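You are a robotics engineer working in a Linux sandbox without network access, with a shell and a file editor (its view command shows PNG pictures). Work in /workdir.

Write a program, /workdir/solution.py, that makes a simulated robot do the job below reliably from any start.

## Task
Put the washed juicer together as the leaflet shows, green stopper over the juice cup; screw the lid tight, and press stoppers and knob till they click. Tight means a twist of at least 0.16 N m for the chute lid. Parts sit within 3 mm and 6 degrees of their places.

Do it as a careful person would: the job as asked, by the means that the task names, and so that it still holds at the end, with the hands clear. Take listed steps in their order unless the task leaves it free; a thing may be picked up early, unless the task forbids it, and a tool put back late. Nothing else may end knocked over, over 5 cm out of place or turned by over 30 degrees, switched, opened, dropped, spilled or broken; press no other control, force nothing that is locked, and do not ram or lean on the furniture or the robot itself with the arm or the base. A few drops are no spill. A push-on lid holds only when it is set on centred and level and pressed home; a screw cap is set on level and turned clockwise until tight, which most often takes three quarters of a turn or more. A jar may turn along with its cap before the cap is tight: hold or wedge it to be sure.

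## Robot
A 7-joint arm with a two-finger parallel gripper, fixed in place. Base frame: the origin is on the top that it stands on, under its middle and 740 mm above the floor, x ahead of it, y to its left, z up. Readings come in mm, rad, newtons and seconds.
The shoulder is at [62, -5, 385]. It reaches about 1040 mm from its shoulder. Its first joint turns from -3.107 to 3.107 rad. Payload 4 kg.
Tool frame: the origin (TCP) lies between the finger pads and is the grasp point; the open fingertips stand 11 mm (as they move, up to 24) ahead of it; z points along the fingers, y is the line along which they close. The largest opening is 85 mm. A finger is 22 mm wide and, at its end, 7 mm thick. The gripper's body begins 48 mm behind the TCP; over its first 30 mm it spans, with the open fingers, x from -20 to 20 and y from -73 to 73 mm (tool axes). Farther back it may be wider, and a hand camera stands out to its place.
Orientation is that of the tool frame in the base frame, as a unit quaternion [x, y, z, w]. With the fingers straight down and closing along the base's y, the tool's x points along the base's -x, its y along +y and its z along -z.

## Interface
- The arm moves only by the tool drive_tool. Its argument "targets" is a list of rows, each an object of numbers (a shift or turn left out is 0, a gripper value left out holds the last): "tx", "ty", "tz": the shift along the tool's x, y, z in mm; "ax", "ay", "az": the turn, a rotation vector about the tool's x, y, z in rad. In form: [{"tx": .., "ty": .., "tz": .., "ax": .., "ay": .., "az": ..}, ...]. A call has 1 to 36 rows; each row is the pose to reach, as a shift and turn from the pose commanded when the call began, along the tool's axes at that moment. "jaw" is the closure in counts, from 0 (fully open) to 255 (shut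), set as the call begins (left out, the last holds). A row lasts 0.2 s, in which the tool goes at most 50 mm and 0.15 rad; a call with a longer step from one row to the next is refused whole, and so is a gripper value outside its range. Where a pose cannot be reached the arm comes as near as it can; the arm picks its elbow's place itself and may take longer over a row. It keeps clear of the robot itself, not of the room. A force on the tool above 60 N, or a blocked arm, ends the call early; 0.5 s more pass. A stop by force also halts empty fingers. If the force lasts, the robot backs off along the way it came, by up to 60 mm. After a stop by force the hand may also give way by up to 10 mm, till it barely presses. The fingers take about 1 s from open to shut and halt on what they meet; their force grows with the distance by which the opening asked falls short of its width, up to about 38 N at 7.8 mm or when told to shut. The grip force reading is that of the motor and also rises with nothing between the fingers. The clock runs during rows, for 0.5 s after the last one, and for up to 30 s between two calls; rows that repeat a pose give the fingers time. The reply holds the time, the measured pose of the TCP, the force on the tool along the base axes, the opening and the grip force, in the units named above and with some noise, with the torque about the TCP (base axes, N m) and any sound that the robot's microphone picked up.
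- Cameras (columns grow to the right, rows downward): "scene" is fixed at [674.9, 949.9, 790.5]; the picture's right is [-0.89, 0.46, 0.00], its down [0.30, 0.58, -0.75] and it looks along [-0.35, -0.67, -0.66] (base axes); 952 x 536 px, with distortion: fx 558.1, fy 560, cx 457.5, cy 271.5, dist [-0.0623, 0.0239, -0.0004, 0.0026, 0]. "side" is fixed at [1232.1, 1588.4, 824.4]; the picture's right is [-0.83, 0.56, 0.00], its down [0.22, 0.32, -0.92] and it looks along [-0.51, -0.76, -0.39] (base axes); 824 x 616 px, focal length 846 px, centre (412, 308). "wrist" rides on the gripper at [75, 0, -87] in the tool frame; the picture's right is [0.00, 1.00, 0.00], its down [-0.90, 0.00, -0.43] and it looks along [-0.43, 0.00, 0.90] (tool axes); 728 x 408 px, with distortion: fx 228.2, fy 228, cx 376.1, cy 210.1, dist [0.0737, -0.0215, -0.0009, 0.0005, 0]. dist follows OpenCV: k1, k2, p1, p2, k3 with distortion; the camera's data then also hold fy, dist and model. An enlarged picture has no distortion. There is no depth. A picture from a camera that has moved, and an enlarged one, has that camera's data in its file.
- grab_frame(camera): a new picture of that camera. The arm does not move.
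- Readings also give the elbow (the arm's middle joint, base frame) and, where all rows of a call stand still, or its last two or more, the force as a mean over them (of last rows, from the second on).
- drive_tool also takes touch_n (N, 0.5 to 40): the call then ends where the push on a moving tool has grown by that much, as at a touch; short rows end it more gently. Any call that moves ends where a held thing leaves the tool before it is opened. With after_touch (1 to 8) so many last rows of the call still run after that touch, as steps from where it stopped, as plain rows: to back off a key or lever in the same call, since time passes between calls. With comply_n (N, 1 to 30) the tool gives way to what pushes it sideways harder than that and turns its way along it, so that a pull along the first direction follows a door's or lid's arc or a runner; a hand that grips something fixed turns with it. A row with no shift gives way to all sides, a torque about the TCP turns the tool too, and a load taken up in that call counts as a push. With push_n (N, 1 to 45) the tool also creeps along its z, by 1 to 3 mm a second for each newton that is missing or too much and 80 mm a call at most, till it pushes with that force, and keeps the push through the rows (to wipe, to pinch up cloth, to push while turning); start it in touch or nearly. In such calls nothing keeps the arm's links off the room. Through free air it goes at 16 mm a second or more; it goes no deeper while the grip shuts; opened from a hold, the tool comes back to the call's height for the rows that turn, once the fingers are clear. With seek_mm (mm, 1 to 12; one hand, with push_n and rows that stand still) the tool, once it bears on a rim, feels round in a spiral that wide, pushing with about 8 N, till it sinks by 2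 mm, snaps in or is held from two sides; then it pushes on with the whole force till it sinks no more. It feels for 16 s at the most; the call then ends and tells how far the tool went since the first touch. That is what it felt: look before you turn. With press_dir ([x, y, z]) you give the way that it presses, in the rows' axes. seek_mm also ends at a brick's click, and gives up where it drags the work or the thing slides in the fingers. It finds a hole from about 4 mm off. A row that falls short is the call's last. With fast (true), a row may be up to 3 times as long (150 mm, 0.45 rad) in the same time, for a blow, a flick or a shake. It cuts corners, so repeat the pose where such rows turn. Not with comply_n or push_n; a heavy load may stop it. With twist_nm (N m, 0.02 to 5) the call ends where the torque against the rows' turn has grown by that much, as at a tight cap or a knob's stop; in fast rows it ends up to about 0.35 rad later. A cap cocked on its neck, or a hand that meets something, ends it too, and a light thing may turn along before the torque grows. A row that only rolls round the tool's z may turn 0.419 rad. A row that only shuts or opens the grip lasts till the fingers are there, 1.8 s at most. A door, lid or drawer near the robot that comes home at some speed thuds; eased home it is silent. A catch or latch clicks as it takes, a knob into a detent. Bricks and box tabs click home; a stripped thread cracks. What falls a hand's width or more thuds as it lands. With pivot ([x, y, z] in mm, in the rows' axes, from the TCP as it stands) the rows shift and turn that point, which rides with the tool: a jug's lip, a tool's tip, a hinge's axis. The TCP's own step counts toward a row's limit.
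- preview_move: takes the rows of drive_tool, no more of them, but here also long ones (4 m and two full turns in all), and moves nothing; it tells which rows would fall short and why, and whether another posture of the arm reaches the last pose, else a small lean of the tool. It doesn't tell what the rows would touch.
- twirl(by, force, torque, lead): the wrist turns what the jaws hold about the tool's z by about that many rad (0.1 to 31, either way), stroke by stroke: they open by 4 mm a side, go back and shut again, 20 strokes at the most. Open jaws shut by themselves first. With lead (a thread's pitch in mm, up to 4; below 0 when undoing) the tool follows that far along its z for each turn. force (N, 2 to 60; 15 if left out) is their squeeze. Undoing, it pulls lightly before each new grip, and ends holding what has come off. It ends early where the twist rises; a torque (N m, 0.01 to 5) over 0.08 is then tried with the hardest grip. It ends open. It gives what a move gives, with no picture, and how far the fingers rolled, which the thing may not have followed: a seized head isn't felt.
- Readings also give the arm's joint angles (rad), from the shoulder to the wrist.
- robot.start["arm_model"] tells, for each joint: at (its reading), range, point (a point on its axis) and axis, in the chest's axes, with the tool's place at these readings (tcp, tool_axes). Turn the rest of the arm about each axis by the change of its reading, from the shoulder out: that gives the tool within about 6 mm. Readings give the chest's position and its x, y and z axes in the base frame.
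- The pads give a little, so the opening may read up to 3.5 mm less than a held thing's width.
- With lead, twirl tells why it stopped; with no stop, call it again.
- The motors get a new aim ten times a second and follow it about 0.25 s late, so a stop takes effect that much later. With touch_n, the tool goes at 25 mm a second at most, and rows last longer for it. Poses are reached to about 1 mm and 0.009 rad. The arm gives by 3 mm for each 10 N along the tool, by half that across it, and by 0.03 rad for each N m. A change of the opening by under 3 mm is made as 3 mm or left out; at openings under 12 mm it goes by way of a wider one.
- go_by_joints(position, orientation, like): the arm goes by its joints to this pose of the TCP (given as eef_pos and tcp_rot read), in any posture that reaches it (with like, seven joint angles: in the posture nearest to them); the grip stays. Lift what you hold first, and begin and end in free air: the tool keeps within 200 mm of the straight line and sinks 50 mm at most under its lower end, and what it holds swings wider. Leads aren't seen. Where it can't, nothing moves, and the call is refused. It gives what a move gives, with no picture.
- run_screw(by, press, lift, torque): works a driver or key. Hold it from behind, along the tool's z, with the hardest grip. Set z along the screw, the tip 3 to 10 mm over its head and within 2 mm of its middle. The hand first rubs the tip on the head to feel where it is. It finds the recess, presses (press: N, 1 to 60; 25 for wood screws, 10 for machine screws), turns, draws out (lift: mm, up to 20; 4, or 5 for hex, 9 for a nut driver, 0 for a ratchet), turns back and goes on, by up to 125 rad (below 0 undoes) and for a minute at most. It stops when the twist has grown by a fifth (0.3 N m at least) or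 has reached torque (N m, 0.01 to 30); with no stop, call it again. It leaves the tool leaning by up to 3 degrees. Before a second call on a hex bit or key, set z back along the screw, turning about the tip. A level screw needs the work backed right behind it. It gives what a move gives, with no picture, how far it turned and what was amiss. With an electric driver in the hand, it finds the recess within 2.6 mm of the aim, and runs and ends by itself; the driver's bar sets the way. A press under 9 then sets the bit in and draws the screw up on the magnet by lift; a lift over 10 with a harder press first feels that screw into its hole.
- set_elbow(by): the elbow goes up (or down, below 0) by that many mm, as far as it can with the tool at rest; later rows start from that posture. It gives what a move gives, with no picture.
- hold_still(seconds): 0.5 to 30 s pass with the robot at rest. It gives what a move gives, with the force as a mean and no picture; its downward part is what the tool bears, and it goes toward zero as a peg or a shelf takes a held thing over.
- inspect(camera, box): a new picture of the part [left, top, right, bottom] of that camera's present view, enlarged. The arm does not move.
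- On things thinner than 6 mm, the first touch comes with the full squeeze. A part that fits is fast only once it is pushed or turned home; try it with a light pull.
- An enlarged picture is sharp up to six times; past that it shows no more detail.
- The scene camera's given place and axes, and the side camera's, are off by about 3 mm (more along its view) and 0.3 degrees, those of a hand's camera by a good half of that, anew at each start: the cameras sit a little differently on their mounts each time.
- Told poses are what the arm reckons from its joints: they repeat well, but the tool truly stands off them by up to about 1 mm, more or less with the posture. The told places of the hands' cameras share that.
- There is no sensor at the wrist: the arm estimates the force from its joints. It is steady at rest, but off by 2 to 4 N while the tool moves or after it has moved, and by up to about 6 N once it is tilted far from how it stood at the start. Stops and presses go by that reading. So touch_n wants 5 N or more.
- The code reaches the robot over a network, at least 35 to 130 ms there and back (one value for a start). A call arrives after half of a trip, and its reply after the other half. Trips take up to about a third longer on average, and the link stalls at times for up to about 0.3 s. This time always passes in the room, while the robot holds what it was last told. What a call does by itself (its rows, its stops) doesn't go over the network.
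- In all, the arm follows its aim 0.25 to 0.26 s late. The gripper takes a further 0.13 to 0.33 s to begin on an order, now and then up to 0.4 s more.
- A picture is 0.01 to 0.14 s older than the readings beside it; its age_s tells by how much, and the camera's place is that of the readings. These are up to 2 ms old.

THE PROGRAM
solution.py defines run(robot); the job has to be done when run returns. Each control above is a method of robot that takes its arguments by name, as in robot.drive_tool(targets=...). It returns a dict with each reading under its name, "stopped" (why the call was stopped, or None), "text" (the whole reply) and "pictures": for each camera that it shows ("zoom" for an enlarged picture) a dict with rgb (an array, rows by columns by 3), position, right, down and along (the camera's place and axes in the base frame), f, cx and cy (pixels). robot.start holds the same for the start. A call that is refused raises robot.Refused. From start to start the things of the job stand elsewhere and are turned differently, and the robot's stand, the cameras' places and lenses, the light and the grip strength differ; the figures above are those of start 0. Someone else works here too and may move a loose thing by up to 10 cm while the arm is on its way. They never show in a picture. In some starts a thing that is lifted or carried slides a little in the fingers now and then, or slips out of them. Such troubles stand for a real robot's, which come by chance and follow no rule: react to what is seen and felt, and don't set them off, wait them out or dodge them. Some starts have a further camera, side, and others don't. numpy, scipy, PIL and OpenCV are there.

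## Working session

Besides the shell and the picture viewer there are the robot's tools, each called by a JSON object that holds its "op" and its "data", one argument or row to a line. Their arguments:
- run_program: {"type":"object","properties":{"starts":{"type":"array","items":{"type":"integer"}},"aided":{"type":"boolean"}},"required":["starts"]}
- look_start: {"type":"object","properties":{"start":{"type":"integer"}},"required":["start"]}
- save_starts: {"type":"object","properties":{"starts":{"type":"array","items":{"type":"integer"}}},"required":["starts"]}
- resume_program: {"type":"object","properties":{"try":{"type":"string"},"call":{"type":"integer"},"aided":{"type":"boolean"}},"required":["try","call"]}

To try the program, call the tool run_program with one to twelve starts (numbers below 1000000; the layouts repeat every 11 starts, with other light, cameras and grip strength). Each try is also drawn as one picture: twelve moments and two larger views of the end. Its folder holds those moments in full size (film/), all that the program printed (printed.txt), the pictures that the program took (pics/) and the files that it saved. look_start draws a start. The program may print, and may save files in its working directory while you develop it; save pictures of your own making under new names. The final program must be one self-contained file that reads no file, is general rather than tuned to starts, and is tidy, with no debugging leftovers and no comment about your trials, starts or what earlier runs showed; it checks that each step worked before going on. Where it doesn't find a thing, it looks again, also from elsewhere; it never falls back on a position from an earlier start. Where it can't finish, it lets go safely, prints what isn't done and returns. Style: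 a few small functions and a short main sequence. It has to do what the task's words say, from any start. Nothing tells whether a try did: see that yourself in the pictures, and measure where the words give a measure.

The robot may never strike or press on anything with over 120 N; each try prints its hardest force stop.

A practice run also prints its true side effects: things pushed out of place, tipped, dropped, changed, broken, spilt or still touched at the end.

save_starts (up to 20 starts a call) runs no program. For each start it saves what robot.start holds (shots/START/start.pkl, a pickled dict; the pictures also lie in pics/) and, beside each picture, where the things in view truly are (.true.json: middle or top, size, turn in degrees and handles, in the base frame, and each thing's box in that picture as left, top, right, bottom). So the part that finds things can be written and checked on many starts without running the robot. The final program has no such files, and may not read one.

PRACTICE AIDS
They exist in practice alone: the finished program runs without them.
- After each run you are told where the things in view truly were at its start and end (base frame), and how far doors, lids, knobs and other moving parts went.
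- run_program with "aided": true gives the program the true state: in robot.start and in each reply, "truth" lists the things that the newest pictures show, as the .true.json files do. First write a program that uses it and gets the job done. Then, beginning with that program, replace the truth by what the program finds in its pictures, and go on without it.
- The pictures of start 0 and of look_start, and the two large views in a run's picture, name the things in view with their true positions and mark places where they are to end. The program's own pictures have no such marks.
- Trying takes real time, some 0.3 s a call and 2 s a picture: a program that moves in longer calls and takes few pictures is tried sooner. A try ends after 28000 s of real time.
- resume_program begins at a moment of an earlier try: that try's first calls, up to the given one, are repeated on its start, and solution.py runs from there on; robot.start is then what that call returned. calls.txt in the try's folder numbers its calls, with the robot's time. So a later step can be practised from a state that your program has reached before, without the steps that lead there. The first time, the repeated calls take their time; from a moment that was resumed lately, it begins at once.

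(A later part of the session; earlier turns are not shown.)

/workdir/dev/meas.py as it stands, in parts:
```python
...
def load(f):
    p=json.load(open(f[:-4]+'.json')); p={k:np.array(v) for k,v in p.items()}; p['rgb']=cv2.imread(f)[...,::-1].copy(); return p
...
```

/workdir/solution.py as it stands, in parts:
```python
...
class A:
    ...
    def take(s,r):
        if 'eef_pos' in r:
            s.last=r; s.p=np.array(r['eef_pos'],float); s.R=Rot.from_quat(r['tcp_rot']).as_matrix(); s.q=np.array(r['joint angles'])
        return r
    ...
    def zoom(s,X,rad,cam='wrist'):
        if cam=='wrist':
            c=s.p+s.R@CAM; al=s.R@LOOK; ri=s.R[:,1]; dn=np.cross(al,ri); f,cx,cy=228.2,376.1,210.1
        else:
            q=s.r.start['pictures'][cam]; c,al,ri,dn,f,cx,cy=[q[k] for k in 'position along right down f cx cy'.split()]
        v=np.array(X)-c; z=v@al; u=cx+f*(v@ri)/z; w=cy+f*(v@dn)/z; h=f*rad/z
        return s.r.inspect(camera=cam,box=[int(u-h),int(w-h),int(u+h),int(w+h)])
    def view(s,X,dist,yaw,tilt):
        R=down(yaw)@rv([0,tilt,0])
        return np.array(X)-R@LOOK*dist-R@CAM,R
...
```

View /workdir/pics/m.png

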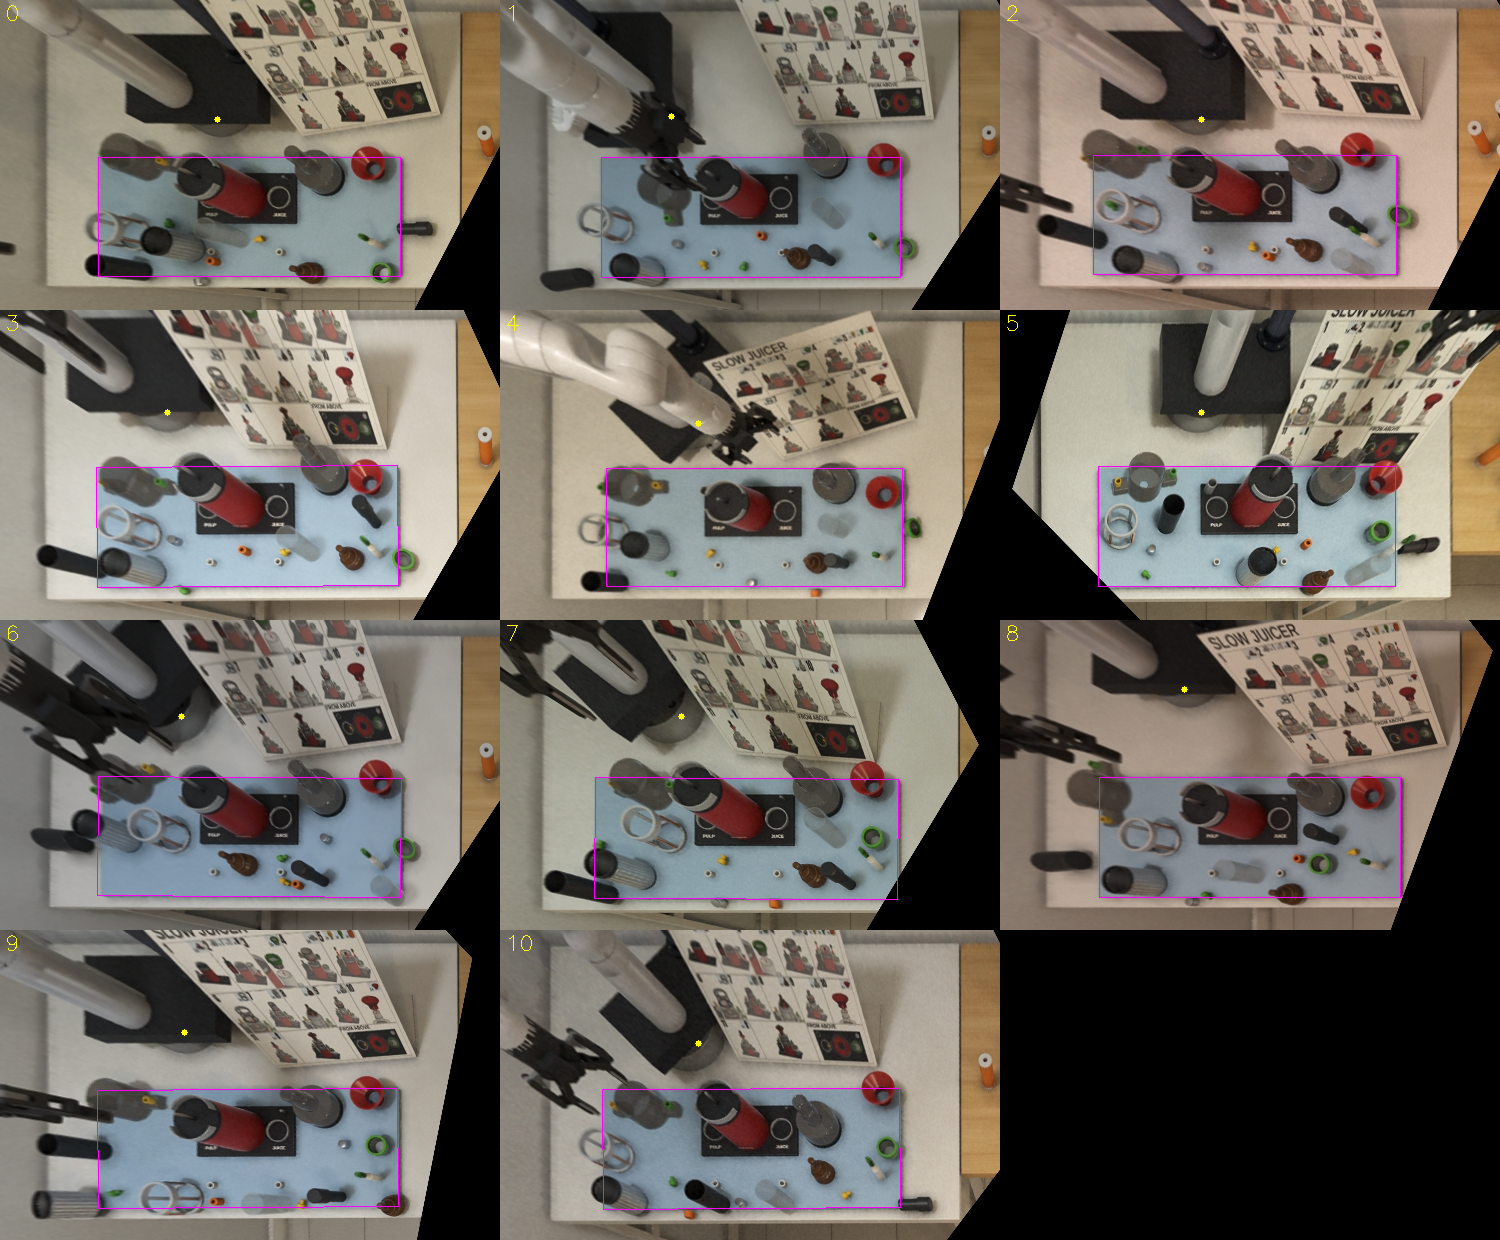

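```bash
mkdir -p /workdir/src; cd /workdir
cat > src/10_geometry.py <<'E'
"""Puts the slow juicer together in the order of its leaflet. Lengths are in mm, angles in rad."""
import re
from dataclasses import dataclass, field
from functools import cached_property

import cv2
import numpy as np
from scipy import ndimage
from scipy.spatial.transform import Rotation

# ---------------------------------------------------------------- poses (4 x 4 matrices, single or stacked)

X, Y, Z = np.eye(3)


class Trouble(Exception):
    """A step did not work out."""


def pose(turn=(0, 0, 0), at=(0, 0, 0)):
    """The pose with this rotation vector and place."""
    turn, at = np.broadcast_arrays(np.asarray(turn, float), np.asarray(at, float))
    result = np.zeros(turn.shape[:-1] + (4, 4))
    result[..., :3, :3] = Rotation.from_rotvec(turn.reshape(-1, 3).copy()).as_matrix().reshape(turn.shape + (3,))
    result[..., :3, 3], result[..., 3, 3] = at, 1
    return result


def about(axis, angle):
    return pose(np.multiply.outer(angle, axis))


def shift(offset):
    return pose(at=offset)


def place_of(frame):
    return frame[..., :3, 3]


def axis_of(frame):
    return frame[..., :3, 2]


def turn_of(frame):
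    return Rotation.from_matrix(frame[..., :3, :3]).as_rotvec()


def carry(frame, points):
    """Points given in a frame, in the axes that the frame is given in."""
    return points @ np.swapaxes(frame[..., :3, :3], -1, -2) + (frame[..., None, :3, 3] if frame.ndim > 2 else frame[:3, 3])


def length(vectors):
    return np.linalg.norm(vectors, axis=-1)


def unit(vectors):
    return vectors / np.maximum(length(vectors), 1e-9)[..., None]


def angle_between(a, b):
    return np.arccos(np.clip(np.sum(a * b, -1), -1, 1))


def combinations(*values):
    return [grid.ravel() for grid in np.meshgrid(*values, indexing="ij")]


def full_turn(count):
    return np.arange(count) * 2 * np.pi / count


def box_distance(points, low, high):
    outside = np.maximum(np.subtract(low, points), np.subtract(points, high))
    return length(np.maximum(outside, 0)) + np.minimum(outside.max(-1), 0)


inverse = np.linalg.inv

E
cat > src/20_shapes.py <<'E'

# ---------------------------------------------------------------- shapes

class Lathe:
    """A solid of revolution. Its outline runs out along the bottom and up the outside, as (radius, height) corners.

    A word among the corners names the colour of the faces from there on."""

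    def __init__(self, *outline, at=(0, 0)):
        corners, self.colours, colour = [], [], None
        for entry in outline:
            if isinstance(entry, str):
                colour = entry
            else:
                self.colours += [colour] if corners else []
                corners.append(entry)
        self.colours.append(colour)
        self.start = np.array(corners, float)
        self.step = np.roll(self.start, -1, 0) - self.start
        self.normal = unit(self.step[:, ::-1] * [1, -1])
        self.at = np.array([*at, 0.0])
        self.radius, self.top = self.start.max(0)

    @cached_property
    def depth_map(self):
        """Signed distance to the surface over radius and height, in half millimetres, with 80 mm around it."""
        filled = np.zeros((int(2 * self.top) + 321, int(2 * self.radius) + 161), np.uint8)
        cv2.fillPoly(filled, [np.round((self.start + [0, 80]) * 2).astype(np.int32)], 1)
        return (ndimage.distance_transform_edt(1 - filled) - ndimage.distance_transform_edt(filled)) / 2

    def distance(self, points):
        x, y, z = np.moveaxis(points - self.at, -1, 0)
        rows, columns = self.depth_map.shape
        return self.depth_map[np.clip(2 * z + 160.5, 0, rows - 1).astype(int), np.minimum(2 * np.hypot(x, y) + 0.5, columns - 1).astype(int)]

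    def points(self, outline, angles):
        """The points at these places of the outline and these angles round the axis."""
        return np.c_[outline[:, 0] * np.cos(angles), outline[:, 0] * np.sin(angles), outline[:, 1]] + self.at

    def hides(self, points, eye):
        """Which points the solid hides from an eye."""
        origin, ray = points - self.at, unit(eye - points)
        rise = np.where(abs(self.step[:, 1]) < 0.01, 0.01, self.step[:, 1])
        slope = self.step[:, 0] / rise
        reach, growth = self.start[:, 0] + slope * (origin[:, 2:] - self.start[:, 1]), slope * ray[:, 2:]
        a = np.sum(ray[:, :2] ** 2, 1)[:, None] - growth ** 2 + 1e-12
        b = np.sum(ray[:, :2] * origin[:, :2], 1)[:, None] - reach * growth
        square = b ** 2 - a * (np.sum(origin[:, :2] ** 2, 1)[:, None] - reach ** 2)
        root = np.sqrt(np.maximum(square, 0))
        runs = np.stack([root - b, -root - b]) / a
        share = (origin[:, 2:] + runs * ray[:, 2:] - self.start[:, 1]) / rise
        return np.any((square > 0) & (runs > 0.5) & (share >= 0) & (share <= 1), (0, 2))

    def rims(self, eye, spacing):
        """Points, tangents and weights along the circles at the corners. Mere creases count less than outlines."""
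        counts = np.where(self.start[:, 0] > 0, np.ceil(2 * np.pi * self.start[:, 0] / spacing), 0).astype(int)
        corner = np.repeat(np.arange(len(counts)), counts)
        angles = np.concatenate([full_turn(count) for count in counts if count])
        points = self.points(self.start[corner], angles)
        faces_eye = [np.sum((self.points(self.normal[face], angles) - self.at) * (eye - points), 1) > 0 for face in (corner - 1, corner)]
        painted = np.array(self.colours) != np.roll(self.colours, 1)
        weights = np.where((faces_eye[0] != faces_eye[1]) | painted[corner], 1.0, 0.35)
        front = faces_eye[0] | faces_eye[1]
        return points[front], np.c_[-np.sin(angles), np.cos(angles), 0 * angles][front], weights[front]

    def limbs(self, eye, spacing):
        """Points, tangents and weights along the lines where the outer faces turn away from an eye."""
        x, y, z = eye - self.at
        cosine = (self.start[:, 0] + self.step[:, 0] / np.maximum(self.step[:, 1], 1e-6) * (z - self.start[:, 1])) / (np.hypot(x, y) + 1e-6)
        counts = np.where((self.step[:, 1] > 2) & (abs(cosine) < 1), np.ceil(length(self.step) / spacing), 0).astype(int)
        face = np.tile(np.repeat(np.arange(len(counts)), counts), 2)
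        shares = np.tile(np.concatenate([(np.arange(count) + 0.5) / max(count, 1) for count in counts]), 2)
        angles = np.arctan2(y, x) + np.arccos(cosine[face]) * np.repeat([1, -1], counts.sum())
        points = self.points(self.start[face] + shares[:, None] * self.step[face] + 0.03 * self.normal[face], angles)
        return points, unit(self.points(self.step[face], angles) - self.at), np.ones(len(face))

    def skin(self, spacing):
        """Points spread evenly over the surface, their normals and their colours."""
        areas = 2 * np.pi * (self.start[:, 0] + self.step[:, 0] / 2) * length(self.step)
        edges = np.r_[0, np.cumsum(areas)]
        marks = np.arange(spacing ** 2 / 2, edges[-1], spacing ** 2)
        face = np.searchsorted(edges, marks) - 1
        angles = np.arange(len(face)) * np.pi * (3 - np.sqrt(5))
        outline = self.start[face] + ((marks - edges[face]) / areas[face])[:, None] * self.step[face]
        return self.points(outline + 0.03 * self.normal[face], angles), self.points(self.normal[face], angles) - self.at, np.array(self.colours)[face]


class Shape:
    """Lathes that stand side by side on one frame; bulk holds further boxes that only count as obstacles."""

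    def __init__(self, *lathes, bulk=()):
        self.lathes, self.bulk = lathes, bulk
        self.radius, self.height = lathes[0].radius, max(lathe.top for lathe in lathes)
        self.middle = Z * self.height / 2
        self.size = max(np.hypot(length(lathe.at) + lathe.radius, self.height / 2) for lathe in lathes)
        self.corners = np.vstack([lathe.points(np.repeat(lathe.start, 24, 0), np.tile(full_turn(24), len(lathe.start))) for lathe in lathes])

    def distance(self, points):
        return np.min([lathe.distance(points) for lathe in self.lathes] + [box_distance(points, *box) for box in self.bulk], 0)

    def hides(self, points, eye):
        return np.any([lathe.hides(points, eye) for lathe in self.lathes], 0)

    def edges(self, eye, spacing):
        """The points, tangents and weights of the edges that an eye sees, all in the shape's own frame."""
        pieces = [kind(eye, spacing) for lathe in self.lathes for kind in (lathe.rims, lathe.limbs)]
        points, tangents, weights = (np.concatenate(column) for column in zip(*pieces))
        seen = ~self.hides(points, eye)
        return points[seen], tangents[seen], weights[seen]

    @cached_property
    def skin(self):
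        return [np.concatenate(column) for column in zip(*(lathe.skin(np.sqrt(self.radius * self.height) / 4) for lathe in self.lathes))]

    def patches(self, eye):
        """The points of the surface that an eye sees well, and their colours."""
        points, normals, colours = self.skin
        facing = np.sum(normals * unit(eye - points), 1) > 0.3
        points, colours = points[facing], colours[facing]
        seen = ~self.hides(points, eye)
        return points[seen], colours[seen]


def cup_shape(colour):
    return Shape(Lathe(colour, (0, 0), (27, 0), (28, 1), (29.7, 85), (27.7, 85), (26, 3), (0, 3)))


def stopper_shape(colour):
    return Shape(Lathe(colour, (0, 0), (3.5, 0), (5, 1.5), (5, 12.5), (7, 12.5), (9, 14.5), (9, 25), (7, 27), (0, 27)))


def socket(colour, x):
    return Lathe(colour, (5.1, 22), (9.5, 22), (9.5, 34), (6.8, 34), (5.1, 32.5), at=(x, 0))


def cup_ring(x):
    return Lathe("grey", (28.8, 8), (32.4, 8), (32.4, 12.2), (30.2, 12.2), (28.8, 10.2), at=(x, 0))


BASE = Shape(Lathe("red", (0, 8), (61, 8), (57.3, 110), "black", (57.1, 115.7), "grey", (57.1, 126.5), (54.7, 126.5), (52.7, 123.5),
                   (52.7, 115.7), "black", (5, 115.7), "metal", (5, 146), (2.8, 152), (0, 152)),
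             cup_ring(100), cup_ring(-100),
             Lathe("grey", (10.6, 8), (14, 8), (14, 35.7), (12, 35.7), (10.6, 33.8), at=(-122, 55)),
             Lathe("metal", (0, 8), (4.3, 8), (4.3, 21), (2.9, 23.8), (0, 23.8), at=(122, 55)),
             bulk=[((-145, -75, 0), (145, 75, 8))])
STAND = Shape(Lathe("white", (5.5, 0), (10, 0), (10, 10), (7, 10), (5.5, 8.5)))
KNOB = Shape(Lathe("metal", (0, 15), (4.3, 15), (4.3, 1.5), (5.8, 0), (11.9, 0), (12.8, 1), (12.8, 14), (12.3, 14.8), (11.4, 18.3), (9, 19.1), (0, 19.1)))
BRUSH = Shape(Lathe("white", (0, 0), (8.5, 0), (10, 1.5), (10, 50), (5, 68), "green", (8, 68), (8, 97), (0, 97)))
SIEVE = Shape(Lathe("metal", (0, 0), (21, 0), (21, 2.5), (25.7, 20), "green", (29.8, 20), (29.8, 30), (23.8, 30), (22.9, 29), (22.9, 20),
                    "metal", (18.5, 2), (0, 2)))
DRUM = Shape(Lathe("smoke", (12.2, 0), (51.8, 0), (51.8, 55), (48.9, 55), (48.9, 3), (12.2, 3)), socket("green", 81), socket("yellow", -81),
             bulk=[((50, -18, 2), (94, 18, 22)), ((-94, -18, 2), (-50, 18, 22))])
SEAL = Shape(Lathe("orange", (7.3, 0), (10.2, 0), (11.7, 1.5), (11.7, 18.5), (10.2, 20), (7.3, 20), (5.7, 18.4), (5.7, 1.6)))
WIPER = Shape(Lathe("grey", (39.8, 53), (46.4, 53), (46.4, 64.8), (45.1, 66), (41.5, 66), (39.8, 64.3)),
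              Lathe("grey", (39.5, 0), (47.5, 0), (47.5, 7.8), (46.2, 9), (41.4, 9), (39.5, 7.2)))
STRAINER = Shape(Lathe("black", (12.7, 0), (37.5, 0), (37.5, 3), "metal", (38, 4), (38, 70), "black", (38.7, 70), (38.7, 79), (36.3, 79),
                       (34.6, 77), (35.8, 3), (12.7, 3)))
AUGER = Shape(Lathe("brown", (0, 20), (7, 20), (7, 0), (29, 0), (32.7, 4), (28, 21), (9.5, 52), (8.9, 53), (8.9, 70.3), (7, 72), (0, 72)))
LID = Shape(Lathe("black", (52.3, 0), (55.5, 0), (55.5, 13), "smoke", (54.3, 13), (54.3, 45), (22.3, 45), (22.3, 85), (20, 85), (20, 112),
                  (17, 112), (17, 42), (52.3, 42)))
HOPPER = Shape(Lathe("red", (20.6, 0), (23.5, 0), (23.5, 17), (47.8, 40), (43.3, 40), (20.6, 18.3)))
PUSHER = Shape(Lathe("black", (0, 0), (13.8, 0), (16, 2.2), (16, 56), (20, 56), (20, 91.5), (17.5, 94), (0, 94)))

E
cat > src/40_arm.py <<'E'

# ---------------------------------------------------------------- the arm and the hand

SHOULDER, UPPER_ARM, FOREARM, HAND = np.array([60.0, 0.0, 385.0]), 420.9, 314.5, 309.6
JOINT_LOW, JOINT_HIGH = np.array([[-3.0, -0.5, -3.0, 0.3, -3.0, -2.0, -3.0], [3.0, 2.1, 3.0, 2.5, 3.0, 2.0, 3.0]])
POINTING_DOWN = about(Y, np.pi)
CAMERA = pose(at=(75, 0, -87.4)) @ about(Y, -0.445) @ about(Z, np.pi / 2)
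FULLY_OPEN = 85.0


def tip_reach(opening):
    """How far the fingertips stand ahead of the TCP: they swing forward as they close."""
    return 57.15 * np.sqrt(1 - (opening / 114.3 - 0.103) ** 2) - 32.8


def hand_spheres(opening):
    """Centres and radii of spheres that fill the hand. Those behind the fingers include room to spare."""
    side, tip = opening / 2, tip_reach(opening)
    finger = [(x, side + 3.5, tip - back, 3.5) for x in (-7.5, 0, 7.5) for back in (3.5, 10, 17, 25, 34)]
    finger += [(x, side + 9, tip - back, 4.5) for x in (-3.5, 3.5) for back in (10.5, 20, 31)]
    finger += [(x, side + out, tip - back, 10) for x in (-6, 6) for out, back in ((10, 46), (21, 51))]
    finger += [(0, side * share + out, (tip - 51) * share - back, 17) for share, out, back in ((0.6, 35, 36), (0.2, 48, 70))]
    finger += [(0, 18, -80, 23), (85, 8, -100, 26), (58, 22, -152, 30)]
    body = [(0, 0, -67, 20), (-42, 0, -100, 27), (55, 0, -115, 18)] + [(0, 0, -back, 46) for back in (120, 155, 195, 235)]
    body += [(0, 0, -275, 58), (0, 0, -HAND, 62)]
    spheres = np.vstack([finger, np.array(finger) * [1, -1, 1, 1], body])
    return spheres[:, :3], spheres[:, 3]


def tool_pose(joints):
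    q = np.moveaxis(joints, -1, 0)
    return (shift(SHOULDER) @ about(Z, q[0]) @ about(Y, q[1]) @ about(Z, -q[2]) @ shift(Z * UPPER_ARM) @ about(Y, q[3]) @ shift(Z * FOREARM)
            @ about(Z, -q[4]) @ about(Y, q[5]) @ about(Z, np.pi - q[6]) @ shift(Z * HAND))


def ball_joint(turn, sign):
    """The angles about z, y and z that make up a turn; the middle one has the given sign."""
    return (np.arctan2(sign * turn[..., 1, 2], sign * turn[..., 0, 2]), sign * np.arccos(np.clip(turn[..., 2, 2], -1, 1)),
            np.arctan2(sign * turn[..., 2, 1], -sign * turn[..., 2, 0]))


def postures(tools, near=None):
    """For each tool pose the easiest joint angles, and how awkward they are (infinite where it is out of reach)."""
    wrist = place_of(tools) - axis_of(tools) * HAND - SHOULDER
    span = length(wrist)
    elbow = np.arccos(np.clip((span ** 2 - UPPER_ARM ** 2 - FOREARM ** 2) / (2 * UPPER_ARM * FOREARM), -1, 1))
    lean = np.arccos(wrist[:, 2] / span) - np.arctan2(FOREARM * np.sin(elbow), UPPER_ARM + FOREARM * np.cos(elbow))
    elbow_up, bend = about(Z, np.arctan2(wrist[:, 1], wrist[:, 0])) @ about(Y, lean), about(Y, elbow)
    options, costs = [], []
    for swivel in (0, 0.4, -0.4):
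        upper = pose(unit(wrist) * swivel) @ elbow_up
        first, second, third = ball_joint(upper, np.where(upper[:, 2, 0] > 0, -1, 1))
        rest = np.swapaxes(upper @ bend, 1, 2) @ tools @ about(Z, np.pi)
        for sign in (1, -1):
            fifth, sixth, seventh = ball_joint(rest, sign)
            joints = np.c_[first, second, -third, elbow, -fifth, sixth, -seventh]
            room = np.minimum(joints - JOINT_LOW, JOINT_HIGH - joints)
            cost = 1.5 * abs(swivel) + 0.15 * abs(fifth) + np.sum(np.maximum(0, 1 - room / [0.4, 0.3, 0.4, 0.2, 0.4, 0.3, 0.6]) ** 2, 1) * 2
            options.append(joints)
            costs.append(np.where(room.min(1) > 0, cost + (0 if near is None else joint_travel(joints, near)), np.inf))
    best, index = np.argmin(costs, 0), np.arange(len(tools))
    return np.array(options)[best, index], np.array(costs)[best, index]


def joint_travel(a, b):
    return 0.25 * length(a - b)


def straight(start, end, steps):
    """Poses along the straight way from one pose to another, the last one included."""
    shares = np.arange(1, steps + 1)[:, None] / steps
    return shift(shares * (place_of(end) - place_of(start))) @ start @ pose(shares * turn_of(inverse(start) @ end))


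def paced(path, step, turn):
    """A path cut into rows of at most this length and turn, which start and end gently."""
    efforts = np.maximum(length(np.diff(place_of(path), axis=0)) / step, length(turn_of(inverse(path[:-1]) @ path[1:])) / turn)
    marks = np.r_[0, np.cumsum(efforts + 1e-9)]
    strides = np.ones(int(np.ceil(marks[-1] + (1.0 if marks[-1] > 2 else 0))))
    strides[[0, -1]] = 0.5
    positions = np.interp(np.cumsum(strides) / strides.sum() * marks[-1], marks, np.arange(len(path)))
    index = np.minimum(positions.astype(int), len(path) - 2)
    shares = (positions - index)[:, None]
    return (shift(shares * (place_of(path[index + 1]) - place_of(path[index]))) @ path[index]
            @ pose(shares * turn_of(inverse(path[index]) @ path[index + 1])))


class Arm:
    """The robot's calls in terms of poses in the base frame, with the latest readings."""

    def __init__(self, robot):
        self.robot = robot
        self.camera_error = np.eye(4)
        self.read(robot.start)

    def read(self, reply):
        self.tool = pose(Rotation.from_quat(reply["tcp_rot"]).as_rotvec(), reply["eef_pos"])
        self.joints, self.opening = np.array(reply["joint angles"]), reply["grip_width"]
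        self.force, self.torque = np.array(reply["force"]), np.array(reply["torque"])
        self.text, self.stopped = reply["text"], reply["stopped"]

    def drive(self, poses, **options):
        """Sends the poses as rows, until they end or a call is stopped."""
        for first in range(0, len(poses), 36):
            steps = inverse(self.tool) @ poses[first:first + 36]
            rows = [dict(zip(("tx", "ty", "tz", "ax", "ay", "az"), row.tolist())) for row in np.c_[place_of(steps), turn_of(steps)]]
            self.read(self.robot.drive_tool(targets=rows, **options))
            if self.stopped:
                break

    def glide(self, goal, step=35, **options):
        self.drive(paced(np.array([self.tool, goal]), step, 0.12), **options)

    def miss(self, goal):
        """How far the tool is from a pose, counting a turn by what it moves at 100 mm."""
        return length(place_of(goal) - place_of(self.tool)) + 100 * length(turn_of(inverse(self.tool) @ goal))

    def set_jaw(self, opening):
        self.drive(self.tool[None], jaw=jaw_counts(opening))

    def go_by_joints(self, goal, joints):
        self.read(self.robot.go_by_joints(position=place_of(goal).tolist(), like=joints.tolist(),
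                                          orientation=Rotation.from_matrix(goal[:3, :3]).as_quat().tolist()))

    def picture(self, points, zoom=6):
        """An enlarged picture from the hand's camera that holds these points."""
        lens = self.robot.start["pictures"]["wrist"]
        seen = carry(inverse(self.tool @ CAMERA), points)
        pixels = seen[:, :2] / np.maximum(seen[:, 2:], 20) * lens["f"] + [lens["cx"], lens["cy"]]
        frame = np.array(lens["rgb"].shape[1::-1])
        half = frame / 2 * np.clip(np.max(np.ptp(np.clip(pixels, 0, frame), axis=0) / frame), 1 / zoom, 0.9)
        middle = np.clip((np.clip(pixels.min(0), 0, frame) + np.clip(pixels.max(0), 0, frame)) / 2, half, frame - half)
        reply = self.robot.inspect(camera="wrist", box=np.r_[middle - half, middle + half].round().astype(int).tolist())
        return View(reply["pictures"]["zoom"], self)


def jaw_counts(opening):
    return int(np.clip(round(255 * (1 - opening / FULLY_OPEN)), 0, 255))

E
cat > src/50_world.py <<'E'

# ---------------------------------------------------------------- the table and free ways over it

MAT_TOP = 12.0


@dataclass(eq=False)
class Thing:
    shape: Shape
    frame: np.ndarray

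    @property
    def middle(self):
        return carry(self.frame, self.shape.middle)


class Table:
    """What is known of the mat and of the things on and around it. The mat's y points towards the robot."""

    def __init__(self, mat, half):
        self.mat, self.half, self.things = mat, half, {}

    def ground_distance(self, points):
        on_mat = carry(inverse(self.mat), points)
        return np.minimum(points[..., 2], box_distance(on_mat, [*-self.half, -50], [*self.half, MAT_TOP]))

    def room_distance(self, points):
        """The distance to the robot's own stand and to the strip behind the mat, where the leaflet leans."""
        x, y, z = np.moveaxis(carry(inverse(self.mat), points), -1, 0)
        leaflet = np.maximum(np.maximum(self.half[1] + 25 + 0.35 * z - y, z - 275), np.where(x > 0, -50, 35) - x)
        column = np.maximum(length(points[..., :2] - SHOULDER[:2]) - 55, z - 440)
        pole = length(points[..., :2] - [-15, 155]) - 40
        return np.min([leaflet, column, pole, box_distance(points, (-110, -145, 0), (120, 245, 105)), x + self.half[0] + 230], 0)

    def clearance(self, frames, spheres, skip=(), ground=True):
        """For each frame, how far the spheres that ride on it stay from everything but the skipped things."""
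        centres, radii = spheres
        points = carry(frames, centres)
        gaps = self.room_distance(points)
        if ground:
            gaps = np.minimum(gaps, self.ground_distance(points) + 0.5)
        for name, thing in self.things.items():
            if name not in skip:
                near = np.sum((points - thing.middle) ** 2, -1) < (thing.shape.size + radii + 25) ** 2
                gaps[near] = np.minimum(gaps[near], thing.shape.distance(carry(inverse(thing.frame), points[near])))
        return np.min(gaps - radii, -1)


def raised(tool, height):
    """A tool pose lifted to a height, and drawn in towards the shoulder as far as the reach demands."""
    lifted = shift(Z * max(0, height - tool[2, 3])) @ tool
    wrist = place_of(lifted) - axis_of(lifted) * HAND - SHOULDER
    reach = np.clip(length(wrist[:2]), *np.sqrt(np.maximum(np.array([275, 715]) ** 2 - wrist[2] ** 2, 120 ** 2)))
    return shift(np.r_[unit(wrist[:2]) * reach - wrist[:2], 0]) @ lifted


def swing(start, end, first, last):
    """The tool's way from one pose to another when the joints go evenly from the first angles to the last."""
    shares = np.linspace(0, 1, 17)[:, None]
    path = tool_pose(first + shares * (last - first))
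    path = shift((1 - shares) * (place_of(start) - place_of(path[0])) + shares * (place_of(end) - place_of(path[-1]))) @ path
    return np.concatenate([start[None], path[1:-1], end[None]])


def route(arm, table, goal, spheres, skip):
    """The lowest way to a pose that keeps well clear of everything, and the joint angles at its end."""
    best = None
    for height in (0, 130, 180, 230, 280, 340, 400, 460, 520):
        up, over = raised(arm.tool, height), raised(goal, height)
        first = arm.joints if height <= arm.tool[2, 3] else postures(up[None], arm.joints)[0][0]
        joints = postures(goal[None], arm.joints)[0][0]
        last = postures(over[None], joints)[0][0]
        path = np.concatenate([arm.tool[None], straight(arm.tool, up, 5), swing(up, over, first, last), straight(over, goal, 5)])
        gaps = table.clearance(path, spheres, skip)
        away = np.minimum(length(place_of(path) - place_of(path[0])), length(place_of(path) - place_of(goal)))
        spare = np.min(gaps - np.minimum(min(gaps[0], gaps[-1], 20) - 1 + 0.15 * away, 20))
        if best is None or spare > best[0] + 1:
            best = spare, path, joints
        if spare >= 0:
            break
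    return best[1:]


def travel(arm, table, goal, opening=None, load=None):
    """Takes the hand to a pose over the things in its way. A load is the name of what it holds and the spheres that fill it."""
    spheres, skip = hand_spheres(max(arm.opening, opening or 0)), ()
    if load:
        spheres, skip = [np.concatenate(pair) for pair in zip(spheres, load[1])], load[:1]
    path, joints = route(arm, table, goal, spheres, skip)
    options = {} if opening is None else {"jaw": jaw_counts(opening)}
    if load:
        arm.drive(paced(path, 42, 0.135), **options)
    else:
        arm.drive(paced(path, 75, 0.26), fast=True, **options)
    if arm.stopped:
        raise Trouble(arm.stopped)
    return joints


def viewpoint(arm, table, target, distance, side=Z, across=None):
    """A tool pose from which the camera looks at a target from about that side, with the fingers out of the way.

    The picture's long side lies along the direction named across, if there is one."""
    azimuth, tilt, roll = combinations(full_turn(12), [0, 0.2, 0.4, 0.6, 0.8], full_turn(16))
    sights = shift(target) @ about(Z, azimuth) @ about(Y, tilt) @ about(Z, roll - azimuth + np.arctan2(*table.mat[1::-1, 0]))
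    tools = sights @ shift(Z * distance) @ POINTING_DOWN @ about(X, -0.21) @ inverse(CAMERA)
    cost = postures(tools, arm.joints)[1] + 3 * angle_between(axis_of(sights), unit(side))
    if across is not None:
        cost += 8 * (1 - abs(tools[:, :3, 1] @ across))
    cost += np.maximum(0, 25 - table.clearance(tools, hand_spheres(FULLY_OPEN)))
    if not np.isfinite(cost.min()):
        raise Trouble("no place to look from")
    return tools[np.argmin(cost)]

E
cat > src/30_vision.py <<'E'

# ---------------------------------------------------------------- pictures

class View:
    """A picture without distortion and the pose of its camera."""

    def __init__(self, picture, arm=None):
        self.rgb, self.f, self.centre = picture["rgb"], picture["f"], np.array([picture["cx"], picture["cy"]]) - 0.5
        if picture.get("dist") is not None:
            lens = np.array([[self.f, 0, picture["cx"]], [0, picture["fy"], picture["cy"]], [0, 0, 1]])
            self.rgb = cv2.undistort(self.rgb, lens, np.asarray(picture["dist"], float))
        axes = np.c_[picture["right"], picture["down"], picture["along"]]
        self.told = pose(Rotation.from_matrix(axes).as_rotvec(), picture["position"])
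        self.arm, self.opening = arm, arm and arm.opening

    @property
    def camera(self):
        return self.told @ self.arm.camera_error if self.arm else self.told

    def project(self, points):
        camera = self.camera
        seen = (points - place_of(camera)) @ camera[:3, :3]
        return self.centre + self.f * seen[..., :2] / np.maximum(seen[..., 2:], 1)


def sample(image, pixels):
    """The image's values at these pixels, whatever shape they come in."""
    flat = pixels.reshape(-1, 2).astype(np.float32)
    padded = np.pad(flat, ((0, 1024 - len(flat) % 1024), (0, 0))).reshape(-1, 1024, 2)
    values = cv2.remap(image, padded, None, cv2.INTER_LINEAR)
    return values.reshape(-1, *image.shape[2:])[:len(flat)].reshape(pixels.shape[:-1] + image.shape[2:])


def find_mat(view):
    """The pose and the half sides of the blue mat in a picture of the whole table, or None."""
    red, _, blue = np.moveaxis(cv2.blur(view.rgb, (3, 3)) + 5.0, -1, 0)
    blueness = np.log(blue / red)
    mask = (blueness > np.median(blueness) + 0.2) & (blue > 0.5 * np.median(view.rgb))
    x, y = np.meshgrid(np.arange(-400, 1200, 4.0), np.arange(-1000, 1000, 4.0))
    seen = sample(mask.astype(np.float32), view.project(np.stack([x, y, np.full_like(x, MAT_TOP)], -1))) > 0.5
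    seen = ndimage.binary_opening(seen, np.ones((5, 5)))
    labels, count = ndimage.label(ndimage.binary_dilation(seen, iterations=10))
    if not count:
        return None
    inside = seen & (labels == 1 + np.argmax(np.bincount(labels[seen])[1:]))
    middle, sides, angle = cv2.minAreaRect(np.c_[x[inside], y[inside]].astype(np.float32))
    mat = pose(Z * np.radians(angle + (90 if sides[1] > sides[0] else 0)), (*middle, 0))
    if carry(inverse(mat), SHOULDER)[1] < 0:
        mat = mat @ about(Z, np.pi)
    return mat, np.sort(sides)[::-1] / 2

E
cat > dev/tail_log.py <<'E'

# ---- dev
import pickle, time
def log(*x):
    with open('log.txt','a') as f: print(*x,file=f)
np.set_printoptions(suppress=True,precision=2,linewidth=200)
def brief(t):
    t=t.replace('\n',' | ')+' |'
    for k in ('elbow','chest position','chest axes',"joints allow a turn about the tool's z of",'tcp_rot'): t=re.sub(r'\| '+k+r': [^|]*','',t)
    for a,b in (('eef_pos','p'),('joint angles','q'),('grip_width','w'),('gripper_force','gf'),('torque','T'),('mean force','mF'),('force: ','F: '),(': ',' ')): t=t.replace(a,b)
    return t
class Spy:
    def __init__(s,r): s.r=r; s.start=r.start; s.Refused=r.Refused; s.n=0
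    def __getattr__(s,k):
        def f(**kw):
            s.n+=1
            try: r=getattr(s.r,k)(**kw)
            except s.r.Refused as e:
                log(f'#{s.n} {k} REFUSED',e); raise
            o={a:(len(b) if a=='targets' else b) for a,b in kw.items() if a not in('position','orientation','like','camera')}
            log(f'#{s.n}',k[:5],*[f'{a}={b}' for a,b in o.items()],brief(r['text']) if 'eef_pos' in r else '')
            return r
        return f
E
cat > dev/t_survey.py <<'E'
def run(robot):
    arm=Arm(Spy(robot)); views=[]
    table=Table(*find_mat(View(robot.start['pictures']['scene'])))
    log(table.mat[:2],table.half)
    xs=np.linspace(-1,1,10)*(table.half[0]+50)
    if carry(inverse(table.mat),place_of(arm.tool))[0]>0: xs=xs[::-1]
    for i,x in enumerate(xs):
        target=carry(table.mat,np.array([x,-10,30]))
        side=Z+table.mat[:3,1]*(0.2 if i%2 else -0.2)
        g=viewpoint(arm,table,target,480,side,table.mat[:3,1])
        q=travel(arm,table,g); log('plan',q,'miss',round(arm.miss(g),1))
        v=arm.picture(carry(table.mat,np.array([[x,y,z] for y in (-table.half[1]-70,table.half[1]+60) for z in (0,80)])))
        views.append(dict(rgb=v.rgb,f=v.f,centre=v.centre,told=v.told,opening=v.opening))
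    pickle.dump(dict(views=views,mat=table.mat,half=table.half),open('survey.pkl','wb'))
E
cat > dev/build.sh <<'E'
#!/bin/bash
cd /workdir; if [ -n "$1" ]; then cat src/*.py dev/tail_log.py "$@" > solution.py; else cat src/*.py > solution.py; fi
python3 -c "import ast;ast.parse(open('solution.py').read())"
E
chmod +x dev/build.sh; dev/build.sh dev/t_survey.py
cat > dev/fake.py <<'E'
import pickle,sys,numpy as np
from scipy.spatial.transform import Rotation as Rot
sys.path.insert(0,'/workdir')
import solution as S
class Fake:
    class Refused(Exception): pass
    def __init__(s,n):
        s.start=pickle.load(open(f'/workdir/shots/{n}/start.pkl','rb')); s.T=S.pose(Rot.from_quat(s.start['tcp_rot']).as_rotvec(),s.start['eef_pos']); s.q=np.array(s.start['joint angles']); s.t=0; s.w=85.
    def reply(s):
        return {'eef_pos':s.T[:3,3],'tcp_rot':Rot.from_matrix(s.T[:3,:3]).as_quat(),'joint angles':s.q,'grip_width':s.w,'force':[0,0,0],'torque':[0,0,0],'text':f't: {s.t:.1f} {s.T[:3,3].round()} {s.q.round(2)}','stopped':None}
    def drive_tool(s,targets,fast=False,jaw=None,**kw):
        T0=s.T; k=3 if fast else 1
        for r in targets:
            T=T0@S.pose([r[a] for a in('ax','ay','az')],[r[a] for a in('tx','ty','tz')]); D=S.inverse(s.T)@T
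            assert S.length(D[:3,3])<=50*k and (S.length(S.turn_of(D))<=.15*k or S.length(D[:3,3])<.01),(D,)
            s.T=T; s.q=S.postures(T[None],s.q)[0][0]; s.t+=.2
        s.t+=.5
        if jaw is not None: s.w=85*(1-jaw/255)
        return s.reply()
    def inspect(s,camera,box):
        C=s.T@S.CAMERA; z=728/(box[2]-box[0])
        return {'text':'','pictures':{'zoom':dict(rgb=np.zeros((408,728,3),'u1'),f=228.2*z,cx=(376.1-box[0])*z,cy=(210.1-box[1])*z,position=C[:3,3],right=C[:3,0],down=C[:3,1],along=C[:3,2])}}
E
mkdir -p tmp; cd tmp; rm -f log.txt; python3 - <<'E'
import sys; sys.path.insert(0,'/workdir/dev')
from fake import *
print(S.CAMERA)
q=np.array([0.414,0.555,0.798,1.506,-0.408,1.253,-2.705]); print(S.tool_pose(q)); print(S.postures(S.tool_pose(q)[None]))
for n in (3,): S.run(Fake(n))
E
cat log.txt
```

```text
[[  0.    -0.9   -0.43  75.  ]
 [  1.     0.     0.     0.  ]
 [  0.    -0.43   0.9  -87.4 ]
 [  0.     0.     0.     1.  ]]
[[ -1.     0.     0.   533.83]
 [  0.     1.    -0.   -37.42]
 [ -0.    -0.    -1.   334.98]
 [  0.     0.     0.     1.  ]]
(array([[ 0.38,  0.54,  0.73,  1.51, -0.37,  1.24, -2.74]]), array([1.29]))
[[  0.  -1.   0. 400.]
 [  1.   0.   0. 242.]] [450. 180.]
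#1 drive targets=8 fast=True t 2.1 [447. 625. 391.] [ 0.88  0.94 -0.    0.49 -0.33  1.45  0.68] |
plan [ 0.88  0.94 -0.    0.49 -0.33  1.45  0.68] miss 0.0
#2 inspe box=[246, 86, 511, 234] 
#3 drive targets=2 fast=True t 3.0 [335. 578. 400.] [ 1.17  0.6  -0.    1.09  0.09  1.16  0.4 ] |
plan [ 1.17  0.6  -0.    1.09  0.09  1.16  0.4 ] miss 0.0
#4 inspe box=[232, 88, 496, 235] 
#5 drive targets=4 fast=True t 4.3 [485. 467. 400.] [ 0.68  0.84 -0.    0.65 -0.31  1.66  0.84] |
plan [ 0.68  0.84 -0.    0.65 -0.31  1.66  0.84] miss 0.0
#6 inspe box=[252, 88, 513, 235] 
#7 drive targets=4 fast=True t 5.6 [335. 356. 400.] [ 0.92  0.14 -0.    1.77  0.02  0.92  0.66] |
plan [ 0.92  0.14 -0.    1.77  0.02  0.92  0.66] miss 0.0
#8 inspe box=[232, 88, 496, 235] 
#9 drive targets=4 fast=True t 6.9 [485. 245. 400.] [ 0.34  0.51 -0.    1.24 -0.29  1.5   1.24] |
plan [ 0.34  0.51 -0.    1.24 -0.29  1.5   1.24] miss 0.0
#10 inspe box=[252, 88, 513, 235] 
#11 drive targets=4 fast=True t 8.2 [335. 134. 400.] [ 0.28 -0.17  0.    2.08 -0.21  0.99  1.41] |
plan [ 0.28 -0.17  0.    2.08 -0.21  0.99  1.41] miss 0.0
#12 inspe box=[232, 88, 496, 235] 
#13 drive targets=4 fast=True t 9.5 [485.  23. 400.] [-0.1   0.44 -0.    1.35 -0.21  1.57  1.67] |
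plan [-0.1   0.44 -0.    1.35 -0.21  1.57  1.67] miss 0.0
#14 inspe box=[252, 88, 513, 235] 
#15 drive targets=4 fast=True t 10.8 [335. -88. 400.] [-0.64 -0.06  0.    1.99 -0.33  1.22  2.35] |
plan [-0.64 -0.06  0.    1.99 -0.33  1.22  2.35] miss 0.0
#16 inspe box=[232, 88, 496, 235] 
#17 drive targets=4 fast=True t 12.1 [ 485. -199.  400.] [-0.51  0.62 -0.    1.06 -0.11  1.75  2.05] |
plan [-0.51  0.62 -0.    1.06 -0.11  1.75  2.05] miss 0.0
#18 inspe box=[252, 88, 513, 235] 
#19 drive targets=2 fast=True t 13.0 [ 372. -245.  409.] [-0.75  0.2  -0.    1.64 -0.12  1.28  2.37] |
plan [-0.75  0.2  -0.    1.64 -0.12  1.28  2.37] miss 0.0
#20 inspe box=[237, 89, 501, 237] 
```

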